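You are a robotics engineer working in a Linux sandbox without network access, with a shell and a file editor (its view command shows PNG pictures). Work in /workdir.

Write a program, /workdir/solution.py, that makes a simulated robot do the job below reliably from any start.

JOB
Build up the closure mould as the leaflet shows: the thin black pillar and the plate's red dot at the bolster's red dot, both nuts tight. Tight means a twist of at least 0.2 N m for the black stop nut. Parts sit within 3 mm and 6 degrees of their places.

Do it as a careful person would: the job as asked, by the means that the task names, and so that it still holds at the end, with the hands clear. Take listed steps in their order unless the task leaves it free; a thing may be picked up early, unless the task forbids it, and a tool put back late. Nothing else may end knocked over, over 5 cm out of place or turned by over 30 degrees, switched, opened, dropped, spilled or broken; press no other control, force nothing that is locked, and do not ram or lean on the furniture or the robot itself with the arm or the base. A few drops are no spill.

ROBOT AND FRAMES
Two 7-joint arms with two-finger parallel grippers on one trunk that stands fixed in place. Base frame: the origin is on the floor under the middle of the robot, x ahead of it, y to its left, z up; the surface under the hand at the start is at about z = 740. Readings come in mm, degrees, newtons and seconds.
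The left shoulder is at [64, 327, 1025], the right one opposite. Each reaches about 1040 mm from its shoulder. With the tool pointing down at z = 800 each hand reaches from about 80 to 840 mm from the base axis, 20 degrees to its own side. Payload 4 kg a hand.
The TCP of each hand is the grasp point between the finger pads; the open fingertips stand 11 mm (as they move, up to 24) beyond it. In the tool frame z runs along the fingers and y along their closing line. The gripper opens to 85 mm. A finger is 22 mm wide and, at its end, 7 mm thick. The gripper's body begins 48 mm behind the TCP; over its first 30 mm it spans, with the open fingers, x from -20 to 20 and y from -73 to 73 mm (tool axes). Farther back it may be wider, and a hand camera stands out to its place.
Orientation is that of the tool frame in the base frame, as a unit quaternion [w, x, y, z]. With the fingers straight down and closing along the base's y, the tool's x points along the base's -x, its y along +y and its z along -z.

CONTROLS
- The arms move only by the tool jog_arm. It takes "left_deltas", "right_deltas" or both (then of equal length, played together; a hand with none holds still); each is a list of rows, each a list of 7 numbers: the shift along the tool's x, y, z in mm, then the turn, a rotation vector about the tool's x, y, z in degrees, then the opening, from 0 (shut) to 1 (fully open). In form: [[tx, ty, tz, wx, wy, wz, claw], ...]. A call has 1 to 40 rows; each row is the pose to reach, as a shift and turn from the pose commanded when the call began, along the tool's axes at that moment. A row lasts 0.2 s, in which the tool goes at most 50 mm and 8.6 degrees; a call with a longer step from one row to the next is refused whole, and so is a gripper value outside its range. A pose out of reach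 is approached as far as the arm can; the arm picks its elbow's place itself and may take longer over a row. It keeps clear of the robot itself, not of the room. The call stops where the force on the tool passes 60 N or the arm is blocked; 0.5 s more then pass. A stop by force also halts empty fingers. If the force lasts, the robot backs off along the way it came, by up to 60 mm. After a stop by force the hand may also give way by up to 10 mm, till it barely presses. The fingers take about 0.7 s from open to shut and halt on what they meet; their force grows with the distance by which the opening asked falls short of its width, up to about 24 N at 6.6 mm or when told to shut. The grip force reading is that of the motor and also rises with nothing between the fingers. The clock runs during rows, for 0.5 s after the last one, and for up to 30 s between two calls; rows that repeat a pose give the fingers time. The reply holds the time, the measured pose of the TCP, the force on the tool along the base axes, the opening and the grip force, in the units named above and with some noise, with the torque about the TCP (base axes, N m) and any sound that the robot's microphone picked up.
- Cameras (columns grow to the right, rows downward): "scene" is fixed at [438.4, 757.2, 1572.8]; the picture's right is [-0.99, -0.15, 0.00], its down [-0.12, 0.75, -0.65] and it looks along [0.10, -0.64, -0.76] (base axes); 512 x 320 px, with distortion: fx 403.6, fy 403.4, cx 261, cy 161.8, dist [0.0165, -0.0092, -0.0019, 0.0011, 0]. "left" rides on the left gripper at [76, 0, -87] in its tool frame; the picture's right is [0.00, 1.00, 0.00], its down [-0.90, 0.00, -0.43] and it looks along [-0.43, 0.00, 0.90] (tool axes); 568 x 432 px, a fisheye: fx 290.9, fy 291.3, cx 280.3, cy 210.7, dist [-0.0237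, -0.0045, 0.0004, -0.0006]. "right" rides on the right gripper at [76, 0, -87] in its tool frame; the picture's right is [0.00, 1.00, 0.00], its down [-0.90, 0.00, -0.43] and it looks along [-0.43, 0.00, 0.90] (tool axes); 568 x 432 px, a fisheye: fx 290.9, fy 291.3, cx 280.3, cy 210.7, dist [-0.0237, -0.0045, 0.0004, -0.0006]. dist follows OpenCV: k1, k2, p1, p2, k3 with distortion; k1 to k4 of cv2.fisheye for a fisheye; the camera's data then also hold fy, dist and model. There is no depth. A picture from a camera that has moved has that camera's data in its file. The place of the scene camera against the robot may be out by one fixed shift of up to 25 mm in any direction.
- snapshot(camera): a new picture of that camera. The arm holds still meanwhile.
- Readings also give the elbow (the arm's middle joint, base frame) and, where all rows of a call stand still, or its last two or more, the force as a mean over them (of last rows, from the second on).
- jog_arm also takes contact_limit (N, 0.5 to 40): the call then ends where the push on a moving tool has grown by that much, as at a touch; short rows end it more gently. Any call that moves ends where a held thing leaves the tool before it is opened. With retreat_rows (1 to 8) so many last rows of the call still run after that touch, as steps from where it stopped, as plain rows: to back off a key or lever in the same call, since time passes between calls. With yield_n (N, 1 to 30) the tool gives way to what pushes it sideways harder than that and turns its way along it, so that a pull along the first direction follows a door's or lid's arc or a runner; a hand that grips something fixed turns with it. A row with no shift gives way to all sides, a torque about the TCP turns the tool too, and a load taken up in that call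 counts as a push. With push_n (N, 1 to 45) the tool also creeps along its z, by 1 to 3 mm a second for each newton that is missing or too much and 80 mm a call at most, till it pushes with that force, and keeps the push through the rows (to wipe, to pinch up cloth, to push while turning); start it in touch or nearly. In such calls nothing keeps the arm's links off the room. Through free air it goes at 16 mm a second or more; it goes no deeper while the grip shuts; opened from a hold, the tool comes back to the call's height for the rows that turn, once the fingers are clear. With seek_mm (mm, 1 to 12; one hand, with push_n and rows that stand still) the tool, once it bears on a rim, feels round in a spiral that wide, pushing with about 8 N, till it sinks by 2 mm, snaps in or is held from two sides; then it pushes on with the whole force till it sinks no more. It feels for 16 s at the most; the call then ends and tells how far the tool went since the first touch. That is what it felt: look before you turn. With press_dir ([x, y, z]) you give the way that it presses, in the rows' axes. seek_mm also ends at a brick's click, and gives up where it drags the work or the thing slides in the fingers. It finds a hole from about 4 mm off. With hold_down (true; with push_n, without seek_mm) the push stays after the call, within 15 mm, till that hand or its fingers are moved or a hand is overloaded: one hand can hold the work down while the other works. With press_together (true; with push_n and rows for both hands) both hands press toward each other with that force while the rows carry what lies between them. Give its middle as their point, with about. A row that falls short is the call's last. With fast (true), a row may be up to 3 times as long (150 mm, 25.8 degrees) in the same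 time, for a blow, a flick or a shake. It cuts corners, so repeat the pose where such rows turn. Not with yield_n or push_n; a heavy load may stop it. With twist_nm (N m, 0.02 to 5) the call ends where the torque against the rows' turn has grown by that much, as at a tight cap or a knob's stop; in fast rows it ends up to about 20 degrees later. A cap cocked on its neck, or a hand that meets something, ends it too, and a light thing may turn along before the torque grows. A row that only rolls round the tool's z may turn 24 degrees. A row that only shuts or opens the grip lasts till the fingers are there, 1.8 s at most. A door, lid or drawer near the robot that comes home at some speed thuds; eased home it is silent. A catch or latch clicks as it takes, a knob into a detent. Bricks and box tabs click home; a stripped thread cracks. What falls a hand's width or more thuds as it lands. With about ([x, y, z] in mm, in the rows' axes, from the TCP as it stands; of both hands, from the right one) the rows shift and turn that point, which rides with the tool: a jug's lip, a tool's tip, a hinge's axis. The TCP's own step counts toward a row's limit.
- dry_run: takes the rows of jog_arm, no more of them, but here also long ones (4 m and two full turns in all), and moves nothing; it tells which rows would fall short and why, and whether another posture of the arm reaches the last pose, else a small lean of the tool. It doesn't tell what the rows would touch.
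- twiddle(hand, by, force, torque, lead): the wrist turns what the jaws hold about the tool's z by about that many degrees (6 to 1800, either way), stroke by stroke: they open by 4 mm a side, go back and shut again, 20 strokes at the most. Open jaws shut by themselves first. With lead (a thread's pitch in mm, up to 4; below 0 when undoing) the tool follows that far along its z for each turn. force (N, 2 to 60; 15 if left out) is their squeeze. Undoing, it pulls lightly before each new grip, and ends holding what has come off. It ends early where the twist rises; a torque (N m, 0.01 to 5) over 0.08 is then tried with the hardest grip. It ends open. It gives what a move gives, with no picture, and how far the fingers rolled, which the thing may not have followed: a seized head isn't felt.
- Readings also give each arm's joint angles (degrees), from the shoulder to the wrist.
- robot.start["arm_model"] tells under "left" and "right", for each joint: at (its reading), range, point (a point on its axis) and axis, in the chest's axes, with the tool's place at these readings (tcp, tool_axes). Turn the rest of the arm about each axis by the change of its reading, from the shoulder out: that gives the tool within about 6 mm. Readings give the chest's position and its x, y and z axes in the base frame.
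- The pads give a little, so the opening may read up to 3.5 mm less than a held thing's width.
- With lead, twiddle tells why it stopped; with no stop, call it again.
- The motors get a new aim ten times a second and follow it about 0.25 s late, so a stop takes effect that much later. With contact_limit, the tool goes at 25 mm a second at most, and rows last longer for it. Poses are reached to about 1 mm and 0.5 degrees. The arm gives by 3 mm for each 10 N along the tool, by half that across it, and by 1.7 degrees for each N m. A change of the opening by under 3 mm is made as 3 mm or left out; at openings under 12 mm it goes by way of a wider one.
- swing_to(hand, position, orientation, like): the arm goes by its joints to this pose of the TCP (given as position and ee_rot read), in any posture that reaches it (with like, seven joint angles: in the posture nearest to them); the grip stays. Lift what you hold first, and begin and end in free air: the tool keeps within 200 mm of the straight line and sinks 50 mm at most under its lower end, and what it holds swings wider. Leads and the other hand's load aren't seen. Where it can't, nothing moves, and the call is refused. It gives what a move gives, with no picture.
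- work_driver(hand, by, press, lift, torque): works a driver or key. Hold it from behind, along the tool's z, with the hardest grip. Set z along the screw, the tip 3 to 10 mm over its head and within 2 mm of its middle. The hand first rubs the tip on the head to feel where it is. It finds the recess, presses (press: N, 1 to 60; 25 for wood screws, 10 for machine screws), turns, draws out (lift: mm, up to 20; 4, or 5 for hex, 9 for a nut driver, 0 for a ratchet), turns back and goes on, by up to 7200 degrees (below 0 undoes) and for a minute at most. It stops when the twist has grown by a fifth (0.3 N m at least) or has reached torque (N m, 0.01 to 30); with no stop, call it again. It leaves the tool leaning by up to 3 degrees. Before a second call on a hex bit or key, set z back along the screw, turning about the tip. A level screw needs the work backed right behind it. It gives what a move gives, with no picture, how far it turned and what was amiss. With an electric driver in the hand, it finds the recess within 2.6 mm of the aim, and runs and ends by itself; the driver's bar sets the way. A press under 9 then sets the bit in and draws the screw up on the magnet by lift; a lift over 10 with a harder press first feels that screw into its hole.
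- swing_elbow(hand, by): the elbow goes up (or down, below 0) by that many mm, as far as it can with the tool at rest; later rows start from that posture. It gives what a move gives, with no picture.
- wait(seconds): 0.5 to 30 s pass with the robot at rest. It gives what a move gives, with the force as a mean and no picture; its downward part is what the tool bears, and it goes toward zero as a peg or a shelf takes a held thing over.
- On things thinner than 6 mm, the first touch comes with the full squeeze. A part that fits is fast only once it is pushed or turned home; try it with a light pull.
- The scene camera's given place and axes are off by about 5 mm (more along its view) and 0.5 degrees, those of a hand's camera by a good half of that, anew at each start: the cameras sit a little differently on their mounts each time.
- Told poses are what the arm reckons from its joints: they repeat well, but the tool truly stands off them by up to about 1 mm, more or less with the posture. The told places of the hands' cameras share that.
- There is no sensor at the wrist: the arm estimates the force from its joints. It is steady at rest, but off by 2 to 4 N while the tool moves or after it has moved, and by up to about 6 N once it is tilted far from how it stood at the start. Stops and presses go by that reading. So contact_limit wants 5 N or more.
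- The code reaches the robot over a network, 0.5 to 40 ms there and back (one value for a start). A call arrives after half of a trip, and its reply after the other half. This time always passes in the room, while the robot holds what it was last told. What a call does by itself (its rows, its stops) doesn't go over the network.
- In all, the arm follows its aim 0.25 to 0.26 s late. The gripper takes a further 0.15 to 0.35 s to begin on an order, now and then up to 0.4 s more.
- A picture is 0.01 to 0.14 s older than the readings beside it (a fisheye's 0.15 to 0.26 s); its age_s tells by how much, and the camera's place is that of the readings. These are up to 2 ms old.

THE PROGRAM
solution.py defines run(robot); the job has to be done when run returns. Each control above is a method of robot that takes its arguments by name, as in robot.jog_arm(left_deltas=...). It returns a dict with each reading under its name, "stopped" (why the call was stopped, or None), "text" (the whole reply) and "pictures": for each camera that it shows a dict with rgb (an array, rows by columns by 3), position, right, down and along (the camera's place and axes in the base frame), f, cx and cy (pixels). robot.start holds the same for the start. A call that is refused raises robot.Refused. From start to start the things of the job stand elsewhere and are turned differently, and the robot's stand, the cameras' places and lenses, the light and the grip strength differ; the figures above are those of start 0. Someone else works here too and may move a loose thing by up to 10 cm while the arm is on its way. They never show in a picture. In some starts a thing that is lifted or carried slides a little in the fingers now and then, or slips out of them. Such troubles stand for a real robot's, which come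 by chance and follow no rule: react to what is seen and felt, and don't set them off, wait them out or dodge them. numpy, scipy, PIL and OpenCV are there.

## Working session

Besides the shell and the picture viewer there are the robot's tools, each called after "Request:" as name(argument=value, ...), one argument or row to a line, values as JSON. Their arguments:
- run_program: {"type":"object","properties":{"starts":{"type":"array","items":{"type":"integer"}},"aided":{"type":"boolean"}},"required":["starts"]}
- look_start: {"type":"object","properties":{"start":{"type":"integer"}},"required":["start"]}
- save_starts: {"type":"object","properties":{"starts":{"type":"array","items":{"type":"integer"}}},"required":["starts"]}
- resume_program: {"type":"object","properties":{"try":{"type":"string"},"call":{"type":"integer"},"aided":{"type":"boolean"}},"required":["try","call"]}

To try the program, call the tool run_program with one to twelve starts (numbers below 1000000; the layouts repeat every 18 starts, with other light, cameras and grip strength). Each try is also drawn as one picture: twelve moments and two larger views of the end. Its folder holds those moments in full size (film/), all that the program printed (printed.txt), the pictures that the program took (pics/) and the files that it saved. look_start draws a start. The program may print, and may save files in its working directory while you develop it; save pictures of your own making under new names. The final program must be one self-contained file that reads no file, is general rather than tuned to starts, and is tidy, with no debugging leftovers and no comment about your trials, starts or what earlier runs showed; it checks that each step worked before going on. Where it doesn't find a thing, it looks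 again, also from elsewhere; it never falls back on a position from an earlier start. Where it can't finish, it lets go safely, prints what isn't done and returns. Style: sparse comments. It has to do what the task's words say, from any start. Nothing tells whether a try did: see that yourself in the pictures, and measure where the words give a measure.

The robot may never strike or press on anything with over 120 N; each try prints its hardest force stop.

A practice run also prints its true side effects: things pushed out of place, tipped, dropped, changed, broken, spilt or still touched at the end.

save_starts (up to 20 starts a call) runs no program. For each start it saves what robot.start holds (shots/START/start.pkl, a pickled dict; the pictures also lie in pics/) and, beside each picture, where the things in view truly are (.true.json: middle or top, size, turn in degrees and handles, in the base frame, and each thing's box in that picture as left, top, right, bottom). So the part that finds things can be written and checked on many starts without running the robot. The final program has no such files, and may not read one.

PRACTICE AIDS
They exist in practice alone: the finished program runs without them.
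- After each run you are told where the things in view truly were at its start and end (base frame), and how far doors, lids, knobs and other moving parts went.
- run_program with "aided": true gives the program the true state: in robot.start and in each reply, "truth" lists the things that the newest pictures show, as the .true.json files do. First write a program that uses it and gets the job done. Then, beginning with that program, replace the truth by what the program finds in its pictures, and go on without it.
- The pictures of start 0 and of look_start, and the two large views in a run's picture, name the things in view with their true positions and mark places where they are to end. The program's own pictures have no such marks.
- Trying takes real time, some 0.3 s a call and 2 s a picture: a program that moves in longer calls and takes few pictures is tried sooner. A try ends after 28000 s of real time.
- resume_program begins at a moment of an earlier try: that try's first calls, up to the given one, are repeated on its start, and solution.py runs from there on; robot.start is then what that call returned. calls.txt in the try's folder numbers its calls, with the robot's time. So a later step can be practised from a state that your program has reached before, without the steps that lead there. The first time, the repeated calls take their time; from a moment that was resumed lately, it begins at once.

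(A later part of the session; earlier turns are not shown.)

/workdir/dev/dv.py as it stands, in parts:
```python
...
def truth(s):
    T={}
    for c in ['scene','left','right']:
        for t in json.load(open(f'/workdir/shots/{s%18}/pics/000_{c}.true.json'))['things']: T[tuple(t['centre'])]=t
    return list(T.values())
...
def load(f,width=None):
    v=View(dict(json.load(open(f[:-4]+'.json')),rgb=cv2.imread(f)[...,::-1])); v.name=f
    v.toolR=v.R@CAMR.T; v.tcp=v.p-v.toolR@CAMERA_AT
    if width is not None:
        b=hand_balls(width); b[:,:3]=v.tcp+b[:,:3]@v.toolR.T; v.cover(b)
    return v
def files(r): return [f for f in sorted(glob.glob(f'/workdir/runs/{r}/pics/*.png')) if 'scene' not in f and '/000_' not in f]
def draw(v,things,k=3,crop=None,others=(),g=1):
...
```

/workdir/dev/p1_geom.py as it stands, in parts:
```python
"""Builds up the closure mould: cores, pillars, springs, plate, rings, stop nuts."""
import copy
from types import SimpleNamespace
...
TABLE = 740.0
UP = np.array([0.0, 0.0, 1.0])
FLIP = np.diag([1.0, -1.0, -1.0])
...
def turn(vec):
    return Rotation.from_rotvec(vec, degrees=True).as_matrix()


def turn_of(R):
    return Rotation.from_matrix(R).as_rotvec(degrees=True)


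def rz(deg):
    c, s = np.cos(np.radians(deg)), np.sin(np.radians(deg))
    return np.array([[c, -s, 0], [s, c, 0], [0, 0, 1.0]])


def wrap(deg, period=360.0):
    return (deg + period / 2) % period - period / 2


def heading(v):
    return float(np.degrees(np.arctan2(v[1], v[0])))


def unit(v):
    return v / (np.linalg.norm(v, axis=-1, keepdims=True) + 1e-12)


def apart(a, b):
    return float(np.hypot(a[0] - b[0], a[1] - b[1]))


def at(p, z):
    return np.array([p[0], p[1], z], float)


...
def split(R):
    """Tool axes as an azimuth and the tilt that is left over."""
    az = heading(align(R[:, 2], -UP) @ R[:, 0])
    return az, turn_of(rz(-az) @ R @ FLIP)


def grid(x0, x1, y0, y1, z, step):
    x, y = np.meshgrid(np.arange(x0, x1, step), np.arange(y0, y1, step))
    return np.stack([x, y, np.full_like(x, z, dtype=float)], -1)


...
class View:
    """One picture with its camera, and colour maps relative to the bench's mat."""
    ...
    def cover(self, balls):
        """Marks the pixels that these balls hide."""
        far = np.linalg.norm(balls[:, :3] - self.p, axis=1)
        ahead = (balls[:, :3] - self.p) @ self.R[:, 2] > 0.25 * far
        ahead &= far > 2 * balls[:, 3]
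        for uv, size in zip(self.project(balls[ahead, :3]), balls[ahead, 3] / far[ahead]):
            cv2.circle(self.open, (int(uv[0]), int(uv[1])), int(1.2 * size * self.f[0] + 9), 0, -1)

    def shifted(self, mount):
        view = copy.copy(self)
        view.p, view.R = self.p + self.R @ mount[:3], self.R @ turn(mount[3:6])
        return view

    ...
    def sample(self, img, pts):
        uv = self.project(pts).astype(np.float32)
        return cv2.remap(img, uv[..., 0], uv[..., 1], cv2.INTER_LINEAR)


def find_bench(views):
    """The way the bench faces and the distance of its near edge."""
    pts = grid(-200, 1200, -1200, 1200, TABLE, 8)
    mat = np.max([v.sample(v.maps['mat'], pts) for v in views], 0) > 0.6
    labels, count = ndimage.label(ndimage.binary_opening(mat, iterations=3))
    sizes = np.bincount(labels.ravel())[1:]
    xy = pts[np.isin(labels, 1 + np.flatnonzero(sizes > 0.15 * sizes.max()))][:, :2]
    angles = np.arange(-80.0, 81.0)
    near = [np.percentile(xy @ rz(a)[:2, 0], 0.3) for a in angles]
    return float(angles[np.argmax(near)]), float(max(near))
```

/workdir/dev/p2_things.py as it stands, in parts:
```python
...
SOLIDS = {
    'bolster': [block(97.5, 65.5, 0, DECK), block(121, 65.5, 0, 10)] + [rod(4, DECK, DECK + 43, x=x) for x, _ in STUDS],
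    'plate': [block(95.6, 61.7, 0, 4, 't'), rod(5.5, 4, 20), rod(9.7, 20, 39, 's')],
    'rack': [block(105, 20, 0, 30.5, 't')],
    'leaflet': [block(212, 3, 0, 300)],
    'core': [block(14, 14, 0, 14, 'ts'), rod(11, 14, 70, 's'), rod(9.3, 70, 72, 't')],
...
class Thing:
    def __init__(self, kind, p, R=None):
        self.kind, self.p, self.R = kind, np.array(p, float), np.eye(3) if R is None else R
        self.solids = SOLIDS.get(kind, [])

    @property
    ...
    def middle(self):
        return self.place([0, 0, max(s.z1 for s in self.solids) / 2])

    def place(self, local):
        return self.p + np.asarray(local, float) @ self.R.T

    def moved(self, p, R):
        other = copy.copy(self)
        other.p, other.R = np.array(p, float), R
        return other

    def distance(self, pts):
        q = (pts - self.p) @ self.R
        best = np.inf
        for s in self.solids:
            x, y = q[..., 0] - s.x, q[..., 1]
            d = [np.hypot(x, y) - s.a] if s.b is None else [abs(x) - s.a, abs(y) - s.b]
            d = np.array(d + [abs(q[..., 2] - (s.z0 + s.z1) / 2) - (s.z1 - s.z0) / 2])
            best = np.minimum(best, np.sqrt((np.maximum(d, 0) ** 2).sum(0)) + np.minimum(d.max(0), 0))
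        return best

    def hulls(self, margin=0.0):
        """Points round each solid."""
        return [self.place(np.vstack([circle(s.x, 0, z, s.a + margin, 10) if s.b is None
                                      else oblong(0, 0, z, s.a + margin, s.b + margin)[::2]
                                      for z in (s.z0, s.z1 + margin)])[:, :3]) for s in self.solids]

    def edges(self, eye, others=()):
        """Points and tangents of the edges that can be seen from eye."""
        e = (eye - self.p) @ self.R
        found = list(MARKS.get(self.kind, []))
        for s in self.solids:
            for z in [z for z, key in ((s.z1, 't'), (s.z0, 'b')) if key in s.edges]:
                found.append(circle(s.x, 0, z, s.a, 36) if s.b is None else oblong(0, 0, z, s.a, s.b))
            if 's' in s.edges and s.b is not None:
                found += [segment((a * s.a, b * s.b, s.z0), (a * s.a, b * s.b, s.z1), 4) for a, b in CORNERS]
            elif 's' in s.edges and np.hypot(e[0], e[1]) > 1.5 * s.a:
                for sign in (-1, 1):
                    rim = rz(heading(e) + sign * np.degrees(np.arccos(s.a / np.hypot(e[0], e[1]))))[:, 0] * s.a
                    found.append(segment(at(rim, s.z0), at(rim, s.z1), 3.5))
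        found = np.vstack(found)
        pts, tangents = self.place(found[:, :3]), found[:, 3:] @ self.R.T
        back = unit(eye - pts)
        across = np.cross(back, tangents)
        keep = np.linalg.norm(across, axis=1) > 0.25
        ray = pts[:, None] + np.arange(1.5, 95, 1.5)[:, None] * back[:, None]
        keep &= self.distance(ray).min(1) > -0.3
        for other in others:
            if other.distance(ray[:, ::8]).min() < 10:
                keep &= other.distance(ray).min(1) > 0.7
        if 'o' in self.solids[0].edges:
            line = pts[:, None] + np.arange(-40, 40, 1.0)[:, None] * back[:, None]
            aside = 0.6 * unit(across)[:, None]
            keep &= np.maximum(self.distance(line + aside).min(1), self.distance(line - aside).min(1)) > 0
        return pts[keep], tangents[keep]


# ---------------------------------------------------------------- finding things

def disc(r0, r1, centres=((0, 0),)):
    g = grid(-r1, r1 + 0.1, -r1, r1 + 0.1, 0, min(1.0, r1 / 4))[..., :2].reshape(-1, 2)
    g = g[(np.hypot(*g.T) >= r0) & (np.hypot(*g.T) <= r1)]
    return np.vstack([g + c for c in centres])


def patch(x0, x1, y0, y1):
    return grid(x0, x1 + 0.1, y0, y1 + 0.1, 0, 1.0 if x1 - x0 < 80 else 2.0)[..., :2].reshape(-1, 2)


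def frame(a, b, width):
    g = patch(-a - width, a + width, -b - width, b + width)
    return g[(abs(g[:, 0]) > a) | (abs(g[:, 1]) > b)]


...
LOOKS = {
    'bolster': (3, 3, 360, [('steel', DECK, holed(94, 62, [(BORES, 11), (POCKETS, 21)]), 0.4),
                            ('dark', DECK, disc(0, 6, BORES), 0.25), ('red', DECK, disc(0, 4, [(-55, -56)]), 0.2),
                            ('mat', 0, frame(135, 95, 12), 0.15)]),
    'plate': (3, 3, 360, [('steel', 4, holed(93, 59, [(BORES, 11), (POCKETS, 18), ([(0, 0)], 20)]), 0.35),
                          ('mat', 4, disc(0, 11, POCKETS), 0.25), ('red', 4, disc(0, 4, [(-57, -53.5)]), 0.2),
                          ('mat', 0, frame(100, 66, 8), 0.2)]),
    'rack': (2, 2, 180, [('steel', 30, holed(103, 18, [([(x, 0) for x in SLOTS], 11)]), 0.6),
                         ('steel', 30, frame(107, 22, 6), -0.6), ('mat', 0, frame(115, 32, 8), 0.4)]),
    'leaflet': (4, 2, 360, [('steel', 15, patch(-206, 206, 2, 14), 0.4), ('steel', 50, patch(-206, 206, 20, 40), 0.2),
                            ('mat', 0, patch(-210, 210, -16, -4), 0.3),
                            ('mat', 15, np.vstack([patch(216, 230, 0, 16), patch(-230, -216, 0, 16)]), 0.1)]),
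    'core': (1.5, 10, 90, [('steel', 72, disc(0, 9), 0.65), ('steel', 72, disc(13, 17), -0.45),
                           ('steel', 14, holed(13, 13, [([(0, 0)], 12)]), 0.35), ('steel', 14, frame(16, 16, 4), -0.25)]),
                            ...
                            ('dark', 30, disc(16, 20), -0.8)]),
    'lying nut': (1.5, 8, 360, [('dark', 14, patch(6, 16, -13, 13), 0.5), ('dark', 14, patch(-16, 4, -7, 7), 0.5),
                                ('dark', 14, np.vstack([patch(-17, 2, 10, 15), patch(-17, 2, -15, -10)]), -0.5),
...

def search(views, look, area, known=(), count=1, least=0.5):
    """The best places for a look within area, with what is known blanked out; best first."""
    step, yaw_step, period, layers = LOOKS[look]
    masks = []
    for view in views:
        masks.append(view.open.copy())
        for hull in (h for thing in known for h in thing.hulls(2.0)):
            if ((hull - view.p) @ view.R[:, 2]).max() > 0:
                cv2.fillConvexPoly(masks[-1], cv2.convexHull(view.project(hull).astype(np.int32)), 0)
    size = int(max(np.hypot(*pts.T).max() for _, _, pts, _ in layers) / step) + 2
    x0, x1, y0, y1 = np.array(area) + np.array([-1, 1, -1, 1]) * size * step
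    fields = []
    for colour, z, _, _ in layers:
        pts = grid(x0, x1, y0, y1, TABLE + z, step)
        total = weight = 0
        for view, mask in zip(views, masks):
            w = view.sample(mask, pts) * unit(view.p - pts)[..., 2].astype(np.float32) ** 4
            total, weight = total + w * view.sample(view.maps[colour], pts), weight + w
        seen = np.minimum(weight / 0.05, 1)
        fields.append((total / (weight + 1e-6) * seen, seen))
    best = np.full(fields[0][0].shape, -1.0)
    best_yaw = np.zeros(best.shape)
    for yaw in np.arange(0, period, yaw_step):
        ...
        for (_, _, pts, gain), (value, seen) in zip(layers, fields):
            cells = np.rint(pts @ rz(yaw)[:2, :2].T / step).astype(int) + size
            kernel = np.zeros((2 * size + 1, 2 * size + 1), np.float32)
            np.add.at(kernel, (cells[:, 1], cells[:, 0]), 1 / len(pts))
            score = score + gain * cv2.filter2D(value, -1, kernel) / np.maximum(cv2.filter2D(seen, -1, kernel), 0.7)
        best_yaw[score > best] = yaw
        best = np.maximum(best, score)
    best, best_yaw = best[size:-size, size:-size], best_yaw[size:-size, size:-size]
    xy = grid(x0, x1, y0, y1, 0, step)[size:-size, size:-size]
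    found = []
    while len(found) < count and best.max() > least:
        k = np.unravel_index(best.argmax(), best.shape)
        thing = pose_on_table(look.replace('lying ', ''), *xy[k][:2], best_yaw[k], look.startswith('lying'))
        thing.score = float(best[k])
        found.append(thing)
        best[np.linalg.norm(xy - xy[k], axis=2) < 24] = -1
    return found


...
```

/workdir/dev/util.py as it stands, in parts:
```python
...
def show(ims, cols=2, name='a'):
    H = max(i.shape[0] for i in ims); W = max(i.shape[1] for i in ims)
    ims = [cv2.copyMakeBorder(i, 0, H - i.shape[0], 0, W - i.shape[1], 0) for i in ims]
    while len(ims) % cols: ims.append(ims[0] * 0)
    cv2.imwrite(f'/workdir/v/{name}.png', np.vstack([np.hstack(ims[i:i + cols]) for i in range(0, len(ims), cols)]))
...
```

View /workdir/v/a.png

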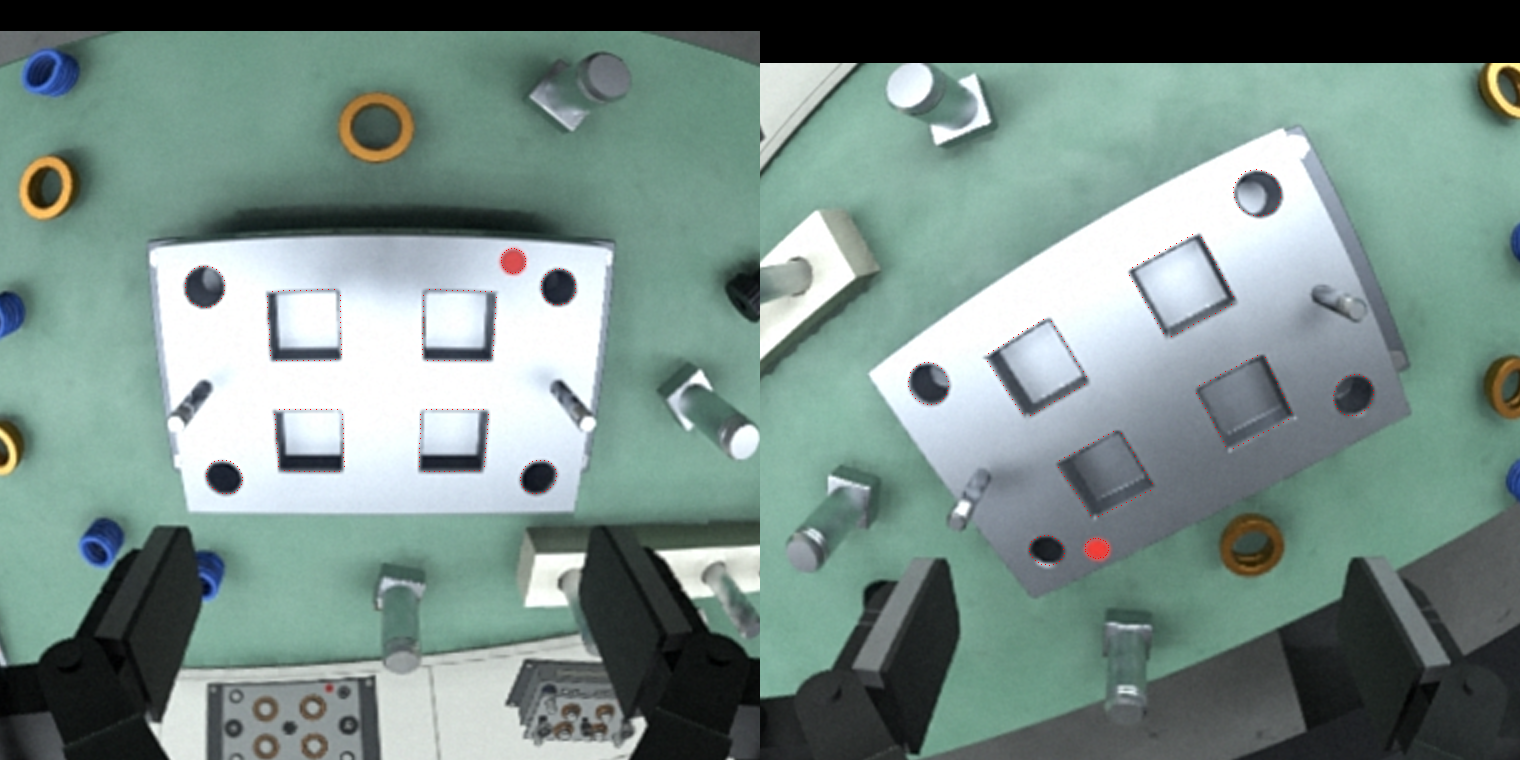

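```bash
cd /workdir/dev; cat > t5.py <<'E'
from dv import *
F={f.split('/')[-1][:3]:f for f in files('004_start5')}
M=np.load('m004.npy')
V={k:load(f,85).shifted(M if 'left' in f else np.zeros(6)) for k,f in F.items()}
ims=[]
def box(x,y,r=40): return (x-r,x+r,y-r,y+r)
def test(look,x,y,ks,slack,crop,showk,given=None,others=()):
    for k in ks:
        t0=time.time()
        c=[given] if given else search([V[k]],look,box(x,y),least=.1)
        if not c: print(look,k,'none'); continue
        f,_=fit(c[0],[V[k]],slack,others=others)
        print(look,k,round(getattr(c[0],'score',0),2),c[0].middle[:2]-f.middle[:2],f.middle,round(heading(f.R[:,0 if f.upright else 2]),1),f.R[2,2].round(2),round(f.share,2),round(time.time()-t0,2))
        if k in showk: ims.append(cv2.resize(draw(V[k],[f],4,crop,others,g=.7),(380,380)))
test('core',557,198,['031','034','036','038','041','004'],[3,3,0,0,0,6],70,['031','036','038'])
test('core',401,108,['004','013','006'],[3,3,0,0,0,6],60,['004'])
rack=fit(search([V['036'],V['038']],'rack',box(670,213))[0],[V['036'],V['038']],[3,3,0,0,0,2])[0]; print(rack.p,rack.yaw,rack.share)
test('pillar',0,0,['031','034','036','038'],[2,2,0,.5,.5,0],70,['036','038'],Thing('pillar',[670,239,746]),[rack])
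test('thin pillar',0,0,['031','034','036','038'],[2,2,0,.5,.5,0],70,['036'],Thing('thin pillar',[669,187,746]),[rack])
test('lying nut',429,373,['043','046','048','051','055','058'],[3,3,0,0,0,6],55,['043','046','051'])
test('plate',706,-360,['068','071','073','075','078'],[3,3,0,0,0,2],150,[])
test('ring',424,-243,['080','082'],[3,3,0,0,0,0],50,['080'])
test('spring',504,-199,['080','082','085'],[3,3,0,0,0,0],50,['080'])
show(ims,4)
E
python t5.py
```

```text
core 031 0.88 [ 0.02 -0.26] [557.48 198.76 776.  ] 40.6 1.0 0.63 0.08
core 034 0.81 [ 1.23 -0.01] [556.27 198.51 776.  ] 42.9 1.0 0.75 0.08
core 036 0.78 [ 1.46 -0.62] [556.04 199.12 776.  ] 43.9 1.0 0.64 0.08
core 038 0.92 [ 1.02 -0.64] [556.48 199.14 776.  ] 40.7 1.0 0.56 0.07
core 041 none
core 004 0.8 [-0.34 -0.17] [559.34 200.17 776.  ] 45.3 1.0 0.79 0.09
core 004 0.79 [ 0.  -0.3] [401.5 111.8 776. ] 54.8 1.0 0.66 0.1
core 013 0.47 [ 0.06 -2.22] [410.44 104.72 776.  ] 44.0 1.0 0.32 0.1
core 006 0.6 [ 3.07 -4.59] [401.43 111.59 776.  ] -3.4 1.0 0.57 0.1
[669.15 213.66 740.  ] 87.79819445026025 0.6460176991150443
pillar 031 0 [-1.53  0.14] [671.53 238.86 787.5 ] 0.0 1.0 0.69 0.02
pillar 034 0 [0. 0.] [670.  239.  787.5] 0.0 1.0 0.0 0.0
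pillar 036 0 [-0.38  0.26] [670.38 238.74 787.5 ] 0.0 1.0 0.84 0.01
pillar 038 0 [-0.26 -0.42] [670.26 239.42 787.5 ] 0.0 1.0 0.63 0.02
thin pillar 031 0 [-0.8   0.47] [669.8  186.53 787.5 ] -0.0 1.0 0.62 0.02
thin pillar 034 0 [0.16 0.4 ] [668.84 186.6  787.5 ] -0.0 1.0 0.7 0.01
thin pillar 036 0 [0.6  0.08] [668.4  186.92 787.5 ] 0.0 1.0 0.67 0.01
thin pillar 038 0 [ 0.33 -0.34] [668.67 187.34 787.5 ] -0.0 1.0 0.59 0.02
lying nut 043 0.76 [-0.9  -0.42] [436.4  358.92 753.9 ] 83.8 0.0 0.79 0.41
lying nut 046 0.75 [-1.77 -0.59] [437.27 359.09 753.9 ] 83.9 0.0 0.74 0.31
lying nut 048 0.74 [-0.09 -0.49] [437.09 358.99 753.9 ] 83.3 0.0 0.68 0.34
lying nut 051 0.77 [-0.26 -2.26] [437.26 359.26 753.9 ] 83.7 0.0 0.76 0.37
lying nut 055 none
lying nut 058 none
plate 068 0.92 [-0.1  -0.53] [ 714.1  -354.47  759.5 ] 172.5 1.0 0.29 1.45
plate 071 0.94 [-0.7  -1.98] [ 720.7  -353.02  759.5 ] 173.0 1.0 0.24 1.48
plate 073 0.96 [-0.25 -0.47] [ 717.25 -354.53  759.5 ] 172.7 1.0 0.33 1.38
plate 075 0.95 [0.15 1.5 ] [ 719.85 -359.5   759.5 ] 172.7 1.0 0.17 1.42
plate 078 0.94 [0.52 2.63] [ 719.48 -360.63  759.5 ] 172.7 1.0 0.31 1.52
ring 080 1.0 [ 0.93 -0.44] [ 428.07 -240.56  748.  ] 0.0 1.0 0.47 0.02
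ring 082 0.84 [-0.13  0.39] [ 430.63 -242.89  748.  ] 0.0 1.0 0.49 0.03
spring 080 0.98 [0.37 0.54] [ 508.63 -196.04  751.5 ] 0.0 1.0 0.74 0.03
spring 082 0.84 [ 2.38 -3.36] [ 508.12 -198.14  751.5 ] 0.0 1.0 0.49 0.03
spring 085 0.83 [ 5.19 -1.53] [ 508.31 -196.97  751.5 ] 0.0 1.0 0.59 0.02
```

View /workdir/v/a.png

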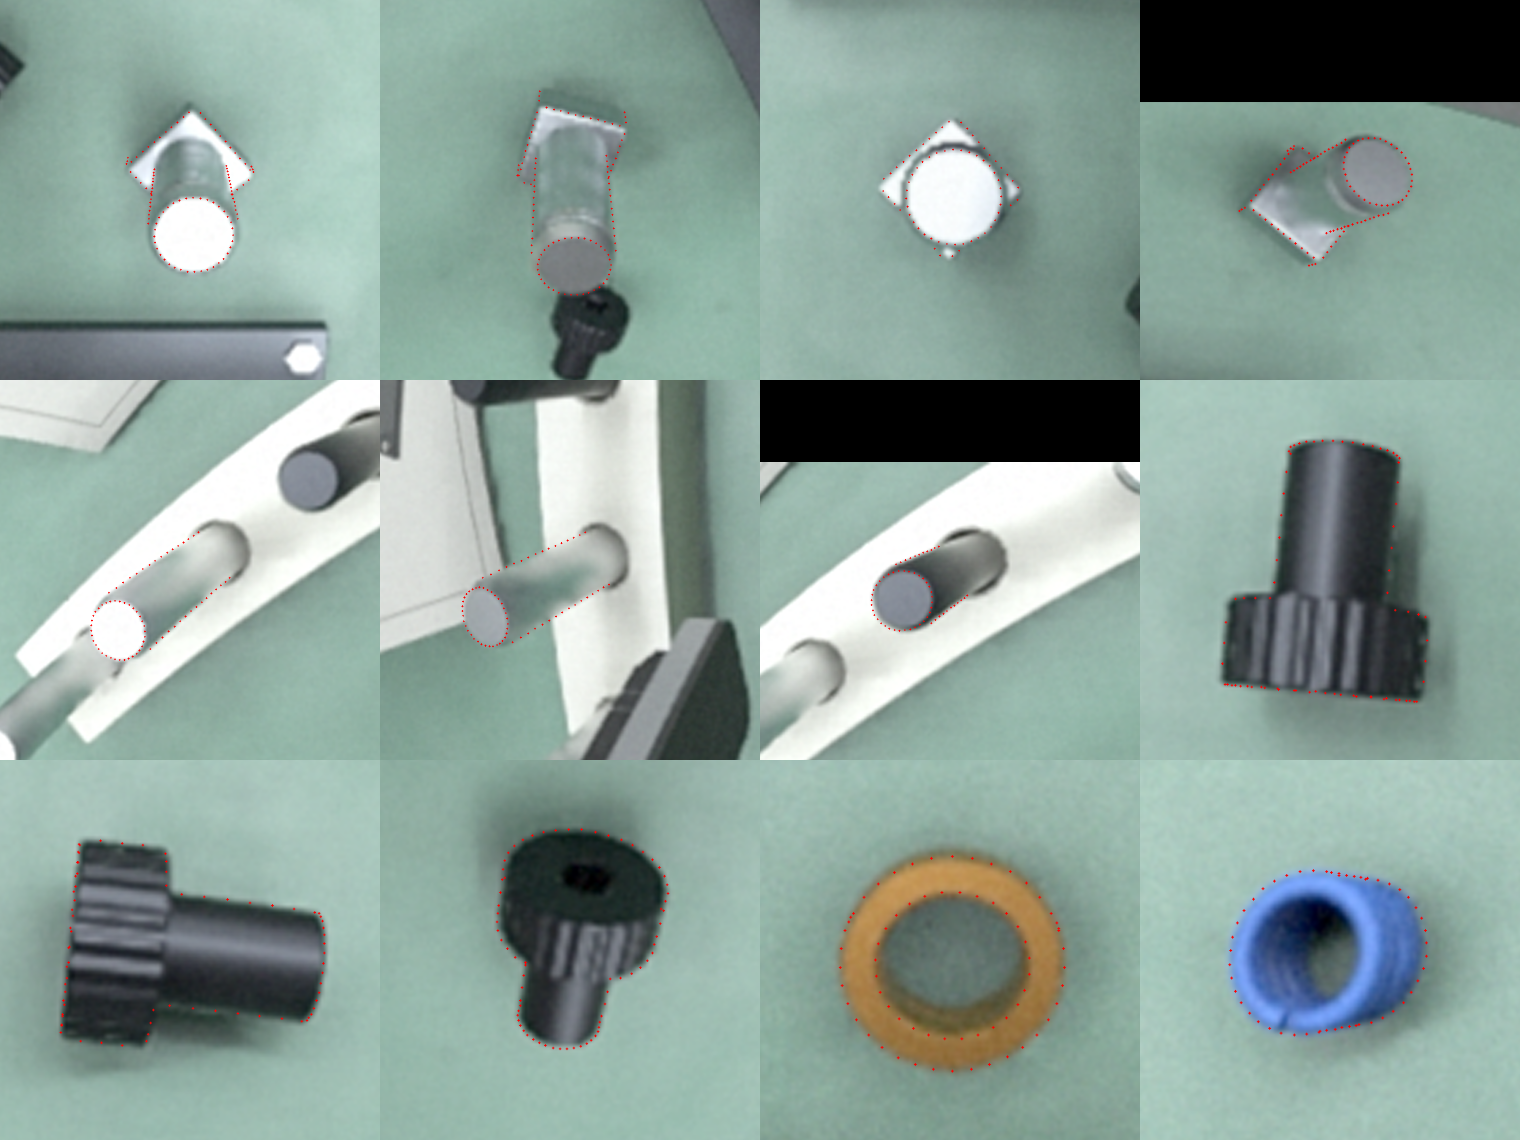

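```bash
cd /workdir/dev; python - <<'E'
import re
s=open('p1_geom.py').read()
a=s.index('def find_bench')
s=s[:a]+'''def find_bench(views):
    """The way the bench faces, and its extent (near, far, right, left) in axes turned that way."""
    pts = grid(-200, 1400, -1400, 1400, TABLE, 8)
    mat = np.max([v.sample(v.maps['mat'], pts) for v in views], 0) > 0.6
    labels, count = ndimage.label(ndimage.binary_opening(mat, iterations=3))
    sizes = np.bincount(labels.ravel())[1:]
    xy = pts[np.isin(labels, 1 + np.flatnonzero(sizes > 0.15 * sizes.max()))][:, :2]
    facing = float(max(range(-80, 81), key=lambda a: np.percentile(xy @ rz(a)[:2, 0], 0.3)))
    low, high = np.percentile(xy @ rz(facing)[:2, :2], [0.3, 99.7], axis=0)
    return facing, np.array([low[0], high[0], low[1], high[1]])
'''
open('p1_geom.py','w').write(s)

s=open('p2_things.py').read()
s=s.replace('''        self.solids = SOLIDS.get(kind, [])
''','''        self.solids = SOLIDS[kind]
        self.height = max(s.z1 for s in self.solids)
        self.size = max(np.linalg.norm([abs(s.x) + s.a, s.b or 0, self.height / 2]) for s in self.solids)
''')
s=s.replace("return self.place([0, 0, max(s.z1 for s in self.solids) / 2])","return self.place([0, 0, self.height / 2])")
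s=s.replace('''    def distance(self, pts):''','''    def out_of(self, p, R):
        """This thing, given in the frame (p, R), in the base frame."""
        return self.moved(p + R @ self.p, R @ self.R)

    def into(self, p, R):
        return self.moved((self.p - p) @ R, R.T @ self.R)

    def distance(self, pts):''')
s=s.replace('''        return pts[keep], tangents[keep]

''','''        return pts[keep], tangents[keep]


class Mould(Thing):
    """The bolster with the parts built onto it, which are kept in its own frame."""

    def __init__(self, bolster):
        super().__init__('bolster', bolster.p, bolster.R)
        self.built = []

    def pieces(self):
        return [Thing('bolster', self.p, self.R)] + [t.out_of(self.p, self.R) for t in self.built]

    def edges(self, eye, others=()):
        pieces = self.pieces()
        found = [t.edges(eye, [*others, *(o for o in pieces if o is not t)]) for t in pieces]
        return np.vstack([f[0] for f in found]), np.vstack([f[1] for f in found])

''',1)
s=s.replace('''def search(views, look, area, known=(), count=1, least=0.5):
    """The best places for a look within area, with what is known blanked out; best first."""''','''def search(views, look, area, facing=0.0, known=(), count=1, least=0.5):
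    """The best places for a look within area (in axes turned by facing), with known things blanked out."""''')
s=s.replace("pts = grid(x0, x1, y0, y1, TABLE + z, step)\n","pts = grid(x0, x1, y0, y1, TABLE + z, step) @ rz(facing).T\n")
s=s.replace("xy = grid(x0, x1, y0, y1, 0, step)[size:-size, size:-size]","xy = grid(x0, x1, y0, y1, 0, step)[size:-size, size:-size] @ rz(facing).T")
s=s.replace("*xy[k][:2], best_yaw[k], look","*xy[k][:2], best_yaw[k] + facing, look")
s=s.replace("'bolster': (3, 3, 360,","'bolster': (4, 4, 360,").replace("'plate': (3, 3, 360,","'plate': (4, 4, 360,").replace("'rack': (2, 2, 180,","'rack': (3, 3, 180,").replace("'leaflet': (4, 2, 360,","'leaflet': (6, 3, 360,").replace("'lying nut': (1.5, 8,","'lying nut': (2, 12,").replace("'core': (1.5, 10,","'core': (2, 15,")
open('p2_things.py','w').write(s)
E
cat > p3_arm.py <<'E'


# ---------------------------------------------------------------- the arms

def tip_length(width):
    """How far the fingertips stand beyond the TCP."""
    return np.sqrt(57.15 ** 2 - (width / 2 - 5.5) ** 2) - 32.8


@functools.lru_cache(maxsize=None)
def hand_balls(width):
    """The hand as balls (x, y, z, radius) in the tool frame."""
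    w, t = width / 2, tip_length(width)
    elbow = (56 + 0.22 * w, -63 - 0.5 * w)
    bars = [((w + 3.5, t - 3.5), (w + 3.5, t - 35), 11, 3.5),
            ((w + 10.5, t - 9), (w + 10.5, t - 37), 10, 3.5),
            ((w + 7, t - 44), (w + 25, t - 49), 14, 7),
            ((w + 7, t - 48), (13, -75), 19.5, 7),
            ((w + 25, t - 49), elbow, 15, 7),
            ((0, -62), (14, -62), 20, 14),
            ((0, -85), (30, -80), 20, 14),
            ((0, -125), (0, -330), 0, 42)]
    balls = [(79, 0, -95, 22), (-48, 0, -90, 17), (-48, 0, -106, 17),
             (56, -26, -152, 24), (56, 0, -152, 24), (56, 26, -152, 24)]
    balls += [(x, y, t - 1, 1) for x in (-10, 10) for y in (w + 1, w + 6, -w - 1, -w - 6)]
    for a, b, half, r in bars:
        for y, z in np.linspace(a, b, int(apart(a, b) / (1.6 * r)) + 2):
            for x in np.linspace(r - half, half - r, int(half / r) + 1) if half else [0]:
                balls += [(x, y, z, r), (x, -y, z, r)] if y else [(x, y, z, r)]
    return np.array(balls, float)


def carried(balls, p, R):
    return np.column_stack([p + balls[:, :3] @ R.T, balls[:, 3]])


class Arm:
    def __init__(self, robot, name):
        self.robot, self.name = robot, name
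        self.side = 1 if name == 'left' else -1
        model, start = robot.start['arm_model'][name], robot.start
        points = np.array(model['point'])
        self.shoulder = np.array(start['chest position']) + at(points[0], points[1][2])
        self.upper = np.linalg.norm(points[3] - points[1])
        self.fore = np.linalg.norm(points[5] - points[3])
        self.hand = np.linalg.norm(np.array(model['tcp']) - points[5])
        self.swing_sign = np.sign(model['axis'][0][2])
        self.roll_sign = -np.sign(np.dot(model['axis'][6], model['tool_axes'][2]))
        self.mount = np.zeros(6)
        self.opening = 85.0
        self.held = None
        self.read(start)

    def read(self, reply):
        self.p = np.array(reply[self.name + '_position'], float)
        self.R = Rotation.from_quat(np.roll(reply[self.name + '_ee_rot'], -1)).as_matrix()
        self.width = float(reply[self.name + '_width'])
        self.force = np.array(reply[self.name + '_ft_force'], float)
        self.joints = np.array(reply[self.name + '_joint angles'], float)
        self.stopped = reply['stopped']
        self.reply = reply  # dev
        return reply

    def load(self):
        """The held thing in the base frame."""
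        return self.held.out_of(self.p, self.R)

    def body(self):
        """Hand and load as balls in the tool frame."""
        if self.held is None:
            return hand_balls(round(min(max(self.width, self.opening), 85)))
        pts = np.vstack(self.held.hulls())
        return np.vstack([hand_balls(round(self.width)), np.column_stack([pts, np.ones(len(pts))])])

    def snap(self):
        view = View(self.robot.snapshot(camera=self.name)['pictures'][self.name])
        view.cover(carried(hand_balls(round(min(self.width, 85))), self.p, self.R))
        dev_picture(self)  # dev
        return view.shifted(self.mount)

    def bearing(self, p, R):
        return heading(p - self.hand * R[:, 2] - self.shoulder)

    def strain(self, p, R):
        """Zero for an easy pose, one at the limit of reach or of a joint."""
        line = p - self.hand * R[:, 2] - self.shoulder
        d = np.linalg.norm(line)
        reach = (d - (self.upper + self.fore - 60)) / 48
        if d > self.upper + self.fore - 2 or d < 280:
            return max(reach, 2.0)
        along = (d * d + self.upper ** 2 - self.fore ** 2) / (2 * d)
        line = line / d
        elbow = line * along + unit(UP - line * line[2]) * np.sqrt(self.upper ** 2 - along ** 2)
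        out = unit(at(line, 0))
        slope = np.degrees(np.arcsin(elbow @ out / self.upper))
        fore = unit(line * d - elbow)
        bend = np.degrees(np.arccos(np.clip(fore @ R[:, 2], -1, 1)))
        hinge = unit(np.cross(fore, R[:, 2]))
        twist = np.degrees(np.arccos(np.clip(hinge @ [-out[1], out[0], 0], -1, 1)))
        roll = np.degrees(np.arccos(np.clip(-hinge @ R[:, 1], -1, 1)))
        return max(0.0, reach, (24 - slope) / 14, (40 - bend) / 20, (bend - 95) / 17, (twist - 60) / 45, (roll - 100) / 55)

    def jog(self, poses, **options):
        """Plays (position, axes) rows, given in the base frame."""
        p, R = self.p, self.R
        claw = float(np.clip(self.opening / 85, 0, 1))
        for first in range(0, len(poses), 40):
            chunk = poses[first:first + 40]
            rows = [[*map(float, R.T @ (q - p)), *map(float, turn_of(R.T @ S)), claw] for q, S in chunk]
            self.read(self.robot.jog_arm(**{self.name + '_deltas': rows}, **options))
            p, R = chunk[-1]
            dev_move(self, p, R, len(chunk), options)  # dev
            if self.stopped:
                break
        return not self.stopped

    def rows(self, goals, step):
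        """Straight rows through the goals, turning the way that keeps the last joint off its stops."""
        poses, p, R = [], self.p, self.R
        az, tilt = split(R)
        roll = self.roll_sign * self.joints[6]
        roll += wrap(az - self.bearing(p, R) - roll)
        for q, S in goals:
            new_az, new_tilt = split(S)
            new_roll = wrap(new_az - self.bearing(q, S))
            swing = wrap(self.bearing(q, S) - self.bearing(p, R)) + new_roll - roll
            if abs(wrap(swing)) < 20:
                new_roll, swing = new_roll + wrap(swing) - swing, wrap(swing)
            n = int(max(np.linalg.norm(q - p) / step, np.hypot(swing, np.linalg.norm(new_tilt - tilt)) / 7.5)) + 1
            for s in np.arange(1, n + 1) / n:
                poses.append((p + s * (q - p), rz(az + s * swing) @ turn(tilt + s * (new_tilt - tilt)) @ FLIP))
            p, R, az, tilt, roll = q, S, new_az, new_tilt, new_roll
        return poses

    def go(self, *goals, step=20.0, rest=1, **options):
        poses = self.rows(goals, step)
        return self.jog(poses + poses[-1:] * rest, **options)

    def settle(self, p, R, within=0.4):
        for _ in range(4):
            if np.linalg.norm(self.p - p) < within and np.linalg.norm(turn_of(self.R.T @ R)) < within:
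                break
            self.go((p, R), step=12.0)

    def grip(self, opening):
        self.opening = opening
        self.jog([(self.p, self.R)] * 2)

    def unfold(self, p, R):
        """Goes to a pose in the plain elbow-up posture."""
        like = [float(self.swing_sign * self.bearing(p, R)), 30.0, 0.0, 80.0, 0.0, 60.0, 0.0]
        quat = np.roll(Rotation.from_matrix(R).as_quat(), 1)
        try:
            self.read(self.robot.swing_to(hand=self.name, position=p.tolist(), orientation=quat.tolist(), like=like))
        except self.robot.Refused:
            log('swing refused')
            self.go((p, R), step=40.0)
E
sed -i 's/^import copy$/import copy\nimport functools/' p1_geom.py
cat > log.py <<'E'


np.set_printoptions(suppress=True, linewidth=200)
DEV = SimpleNamespace(calls=0, time=0.0, truth=None, last=None)


def log(*a):
    with open('log.txt', 'a') as f:
        print(f'[{DEV.calls} {DEV.time:.0f}s]', *[np.round(x, 2) if isinstance(x, (np.ndarray, float, np.floating)) else x for x in a], file=f)


class Counted:
    def __init__(self, robot):
        self.r, self.start, self.Refused = robot, robot.start, robot.Refused

    def __getattr__(self, name):
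        def call(**kw):
            DEV.calls += 1
            reply = getattr(self.r, name)(**kw)
            DEV.time = reply.get('time_s', DEV.time)
            DEV.truth = reply.get('truth') or DEV.truth
            DEV.last = reply
            text = reply.get('text', '')
            if name not in ('jog_arm', 'snapshot', 'swing_to') or 'sound' in text or 'heard' in text:
                log('  text', name, ' | '.join(l for l in text.split('\n') if not l.startswith(('left_', 'right_', 'chest', 'time_s')))[:600])
            return reply
        return call


def dev_move(arm, p, R, n, options):
    log('    mv', arm.name[0], n, options or '', 'to', np.round(p, 1), 'err', np.round(arm.p - p, 1), np.round(turn_of(arm.R @ R.T), 1), 'F', np.round(arm.force, 1),
        'w', arm.width, 'q', np.round(arm.joints).astype(int), arm.stopped or '')


def dev_picture(arm):
    import pickle
    with open('pictures.pkl', 'ab') as f:
        pickle.dump((DEV.calls, arm.name, arm.p, arm.R, arm.width, arm.mount, arm.held and (arm.held.kind, arm.held.p, arm.held.R), DEV.truth), f)


def dev_note(tag, *things):
    import pickle
    with open('notes.pkl', 'ab') as f:
        pickle.dump((DEV.calls, tag, [(t.kind, t.p, t.R) for t in things]), f)


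def dev_true(thing):
    names = {'core': 'mould core', 'pillar': 'guide pillar', 'thin pillar': 'thin black pillar', 'spring': 'die spring', 'ring': 'stripper ring'}
    T = DEV.truth['things'] if isinstance(DEV.truth, dict) and 'things' in DEV.truth else DEV.truth or []
    c = [np.array(t['centre']) for t in T if isinstance(t, dict) and t.get('name') == names.get(thing.kind)]
    return np.round(thing.middle - min(c, key=lambda x: np.linalg.norm(x - thing.middle)), 1) if c else ''
E
cat > build.py <<'E'
import re, sys
final = 'final' in sys.argv
parts = ['p1_geom', 'p2_things', 'p3_arm', 'p4_job'] + ([] if final else ['log'])
s = ''.join(open(f'/workdir/dev/{p}.py').read() for p in parts)
if final:
    s = ''.join(l for l in s.splitlines(True) if not re.match(r'\s*(log|dev_note)\(', l) and not l.rstrip().endswith('# dev'))
for extra in sys.argv[1:]:
    if extra.endswith('.py'): s += '\n\n' + open(extra).read()
open('/workdir/solution.py', 'w').write(s)
compile(s, 'solution.py', 'exec')
print(len(s.splitlines()), 'lines')
E
python - <<'E'
import pickle
s=pickle.load(open('/workdir/shots/0/start.pkl','rb')); print(s.keys()); print(s['text'][:300])
E
cat /workdir/runs/006_start0/calls.txt | head -8 | cut -c1-200; cat /workdir/shots/0/pics/000_scene.true.json | head -c 600
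```

```text
dict_keys(['stopped', 'text', 'time_s', 'left_position', 'left_ee_rot', 'left_ft_force', 'left_ft_torque', 'left_width', 'left_finger_force', 'left_joint angles', 'left_elbow', 'right_position', 'right_ee_rot', 'right_ft_force', 'right_ft_torque', 'right_width', 'right_finger_force', 'right_joint angles', 'right_elbow', 'chest position', 'chest axes', 'pictures', 'arm_model'])
time_s: 0.0
left_position: [382.3, 255.1, 1125.1]
left_ee_rot: [-0.001, 0.0, 1.0, -0.001]
left_ft_force: [0.0, 0.0, 0.0]
left_ft_torque: [0.0, 0.0, 0.0]
left_width: 85.3
left_finger_force: 0.1
left_joint angles: [128.6, -36.5, 68.1, 91.1, 34.3, 101.8, 122.9]
left_elbow: [221.2, 515.9, 1366.0]
right_
1 9.0 s swing_to
2 16.9 s swing_to
3 19.0 s jog_arm
4 19.0 s snapshot
5 20.3 s jog_arm
6 20.4 s snapshot
7 22.0 s jog_arm
8 22.0 s snapshot
{"time_s": 0.0, "things": [{"name": "thin black pillar", "centre": [724.0, 302.0, 787.0], "size": [14.0, 14.0, 83.0], "yaw": -77.0, "tilt": 0, "foot_top_z": [746.0, 829.0], "box": [159, 207, 170, 226]}, {"name": "die spring", "centre": [546.0, -18.0, 752.0], "size": [26.0, 26.0, 25.0], "yaw": -125.0, "tilt": 0, "foot_top_z": [740.0, 765.0], "box": [260, 131, 269, 142]}, {"name": "guide pillar", "centre": [736.0, 252.0, 787.0], "size": [16.0, 16.0, 83.0], "yaw": -77.0, "tilt": 0, "foot_top_z": [746.0, 829.0], "box": [160, 187, 173, 208]}, {"name": "die spring", "centre": [680.0, -108.0, 752.0],
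```

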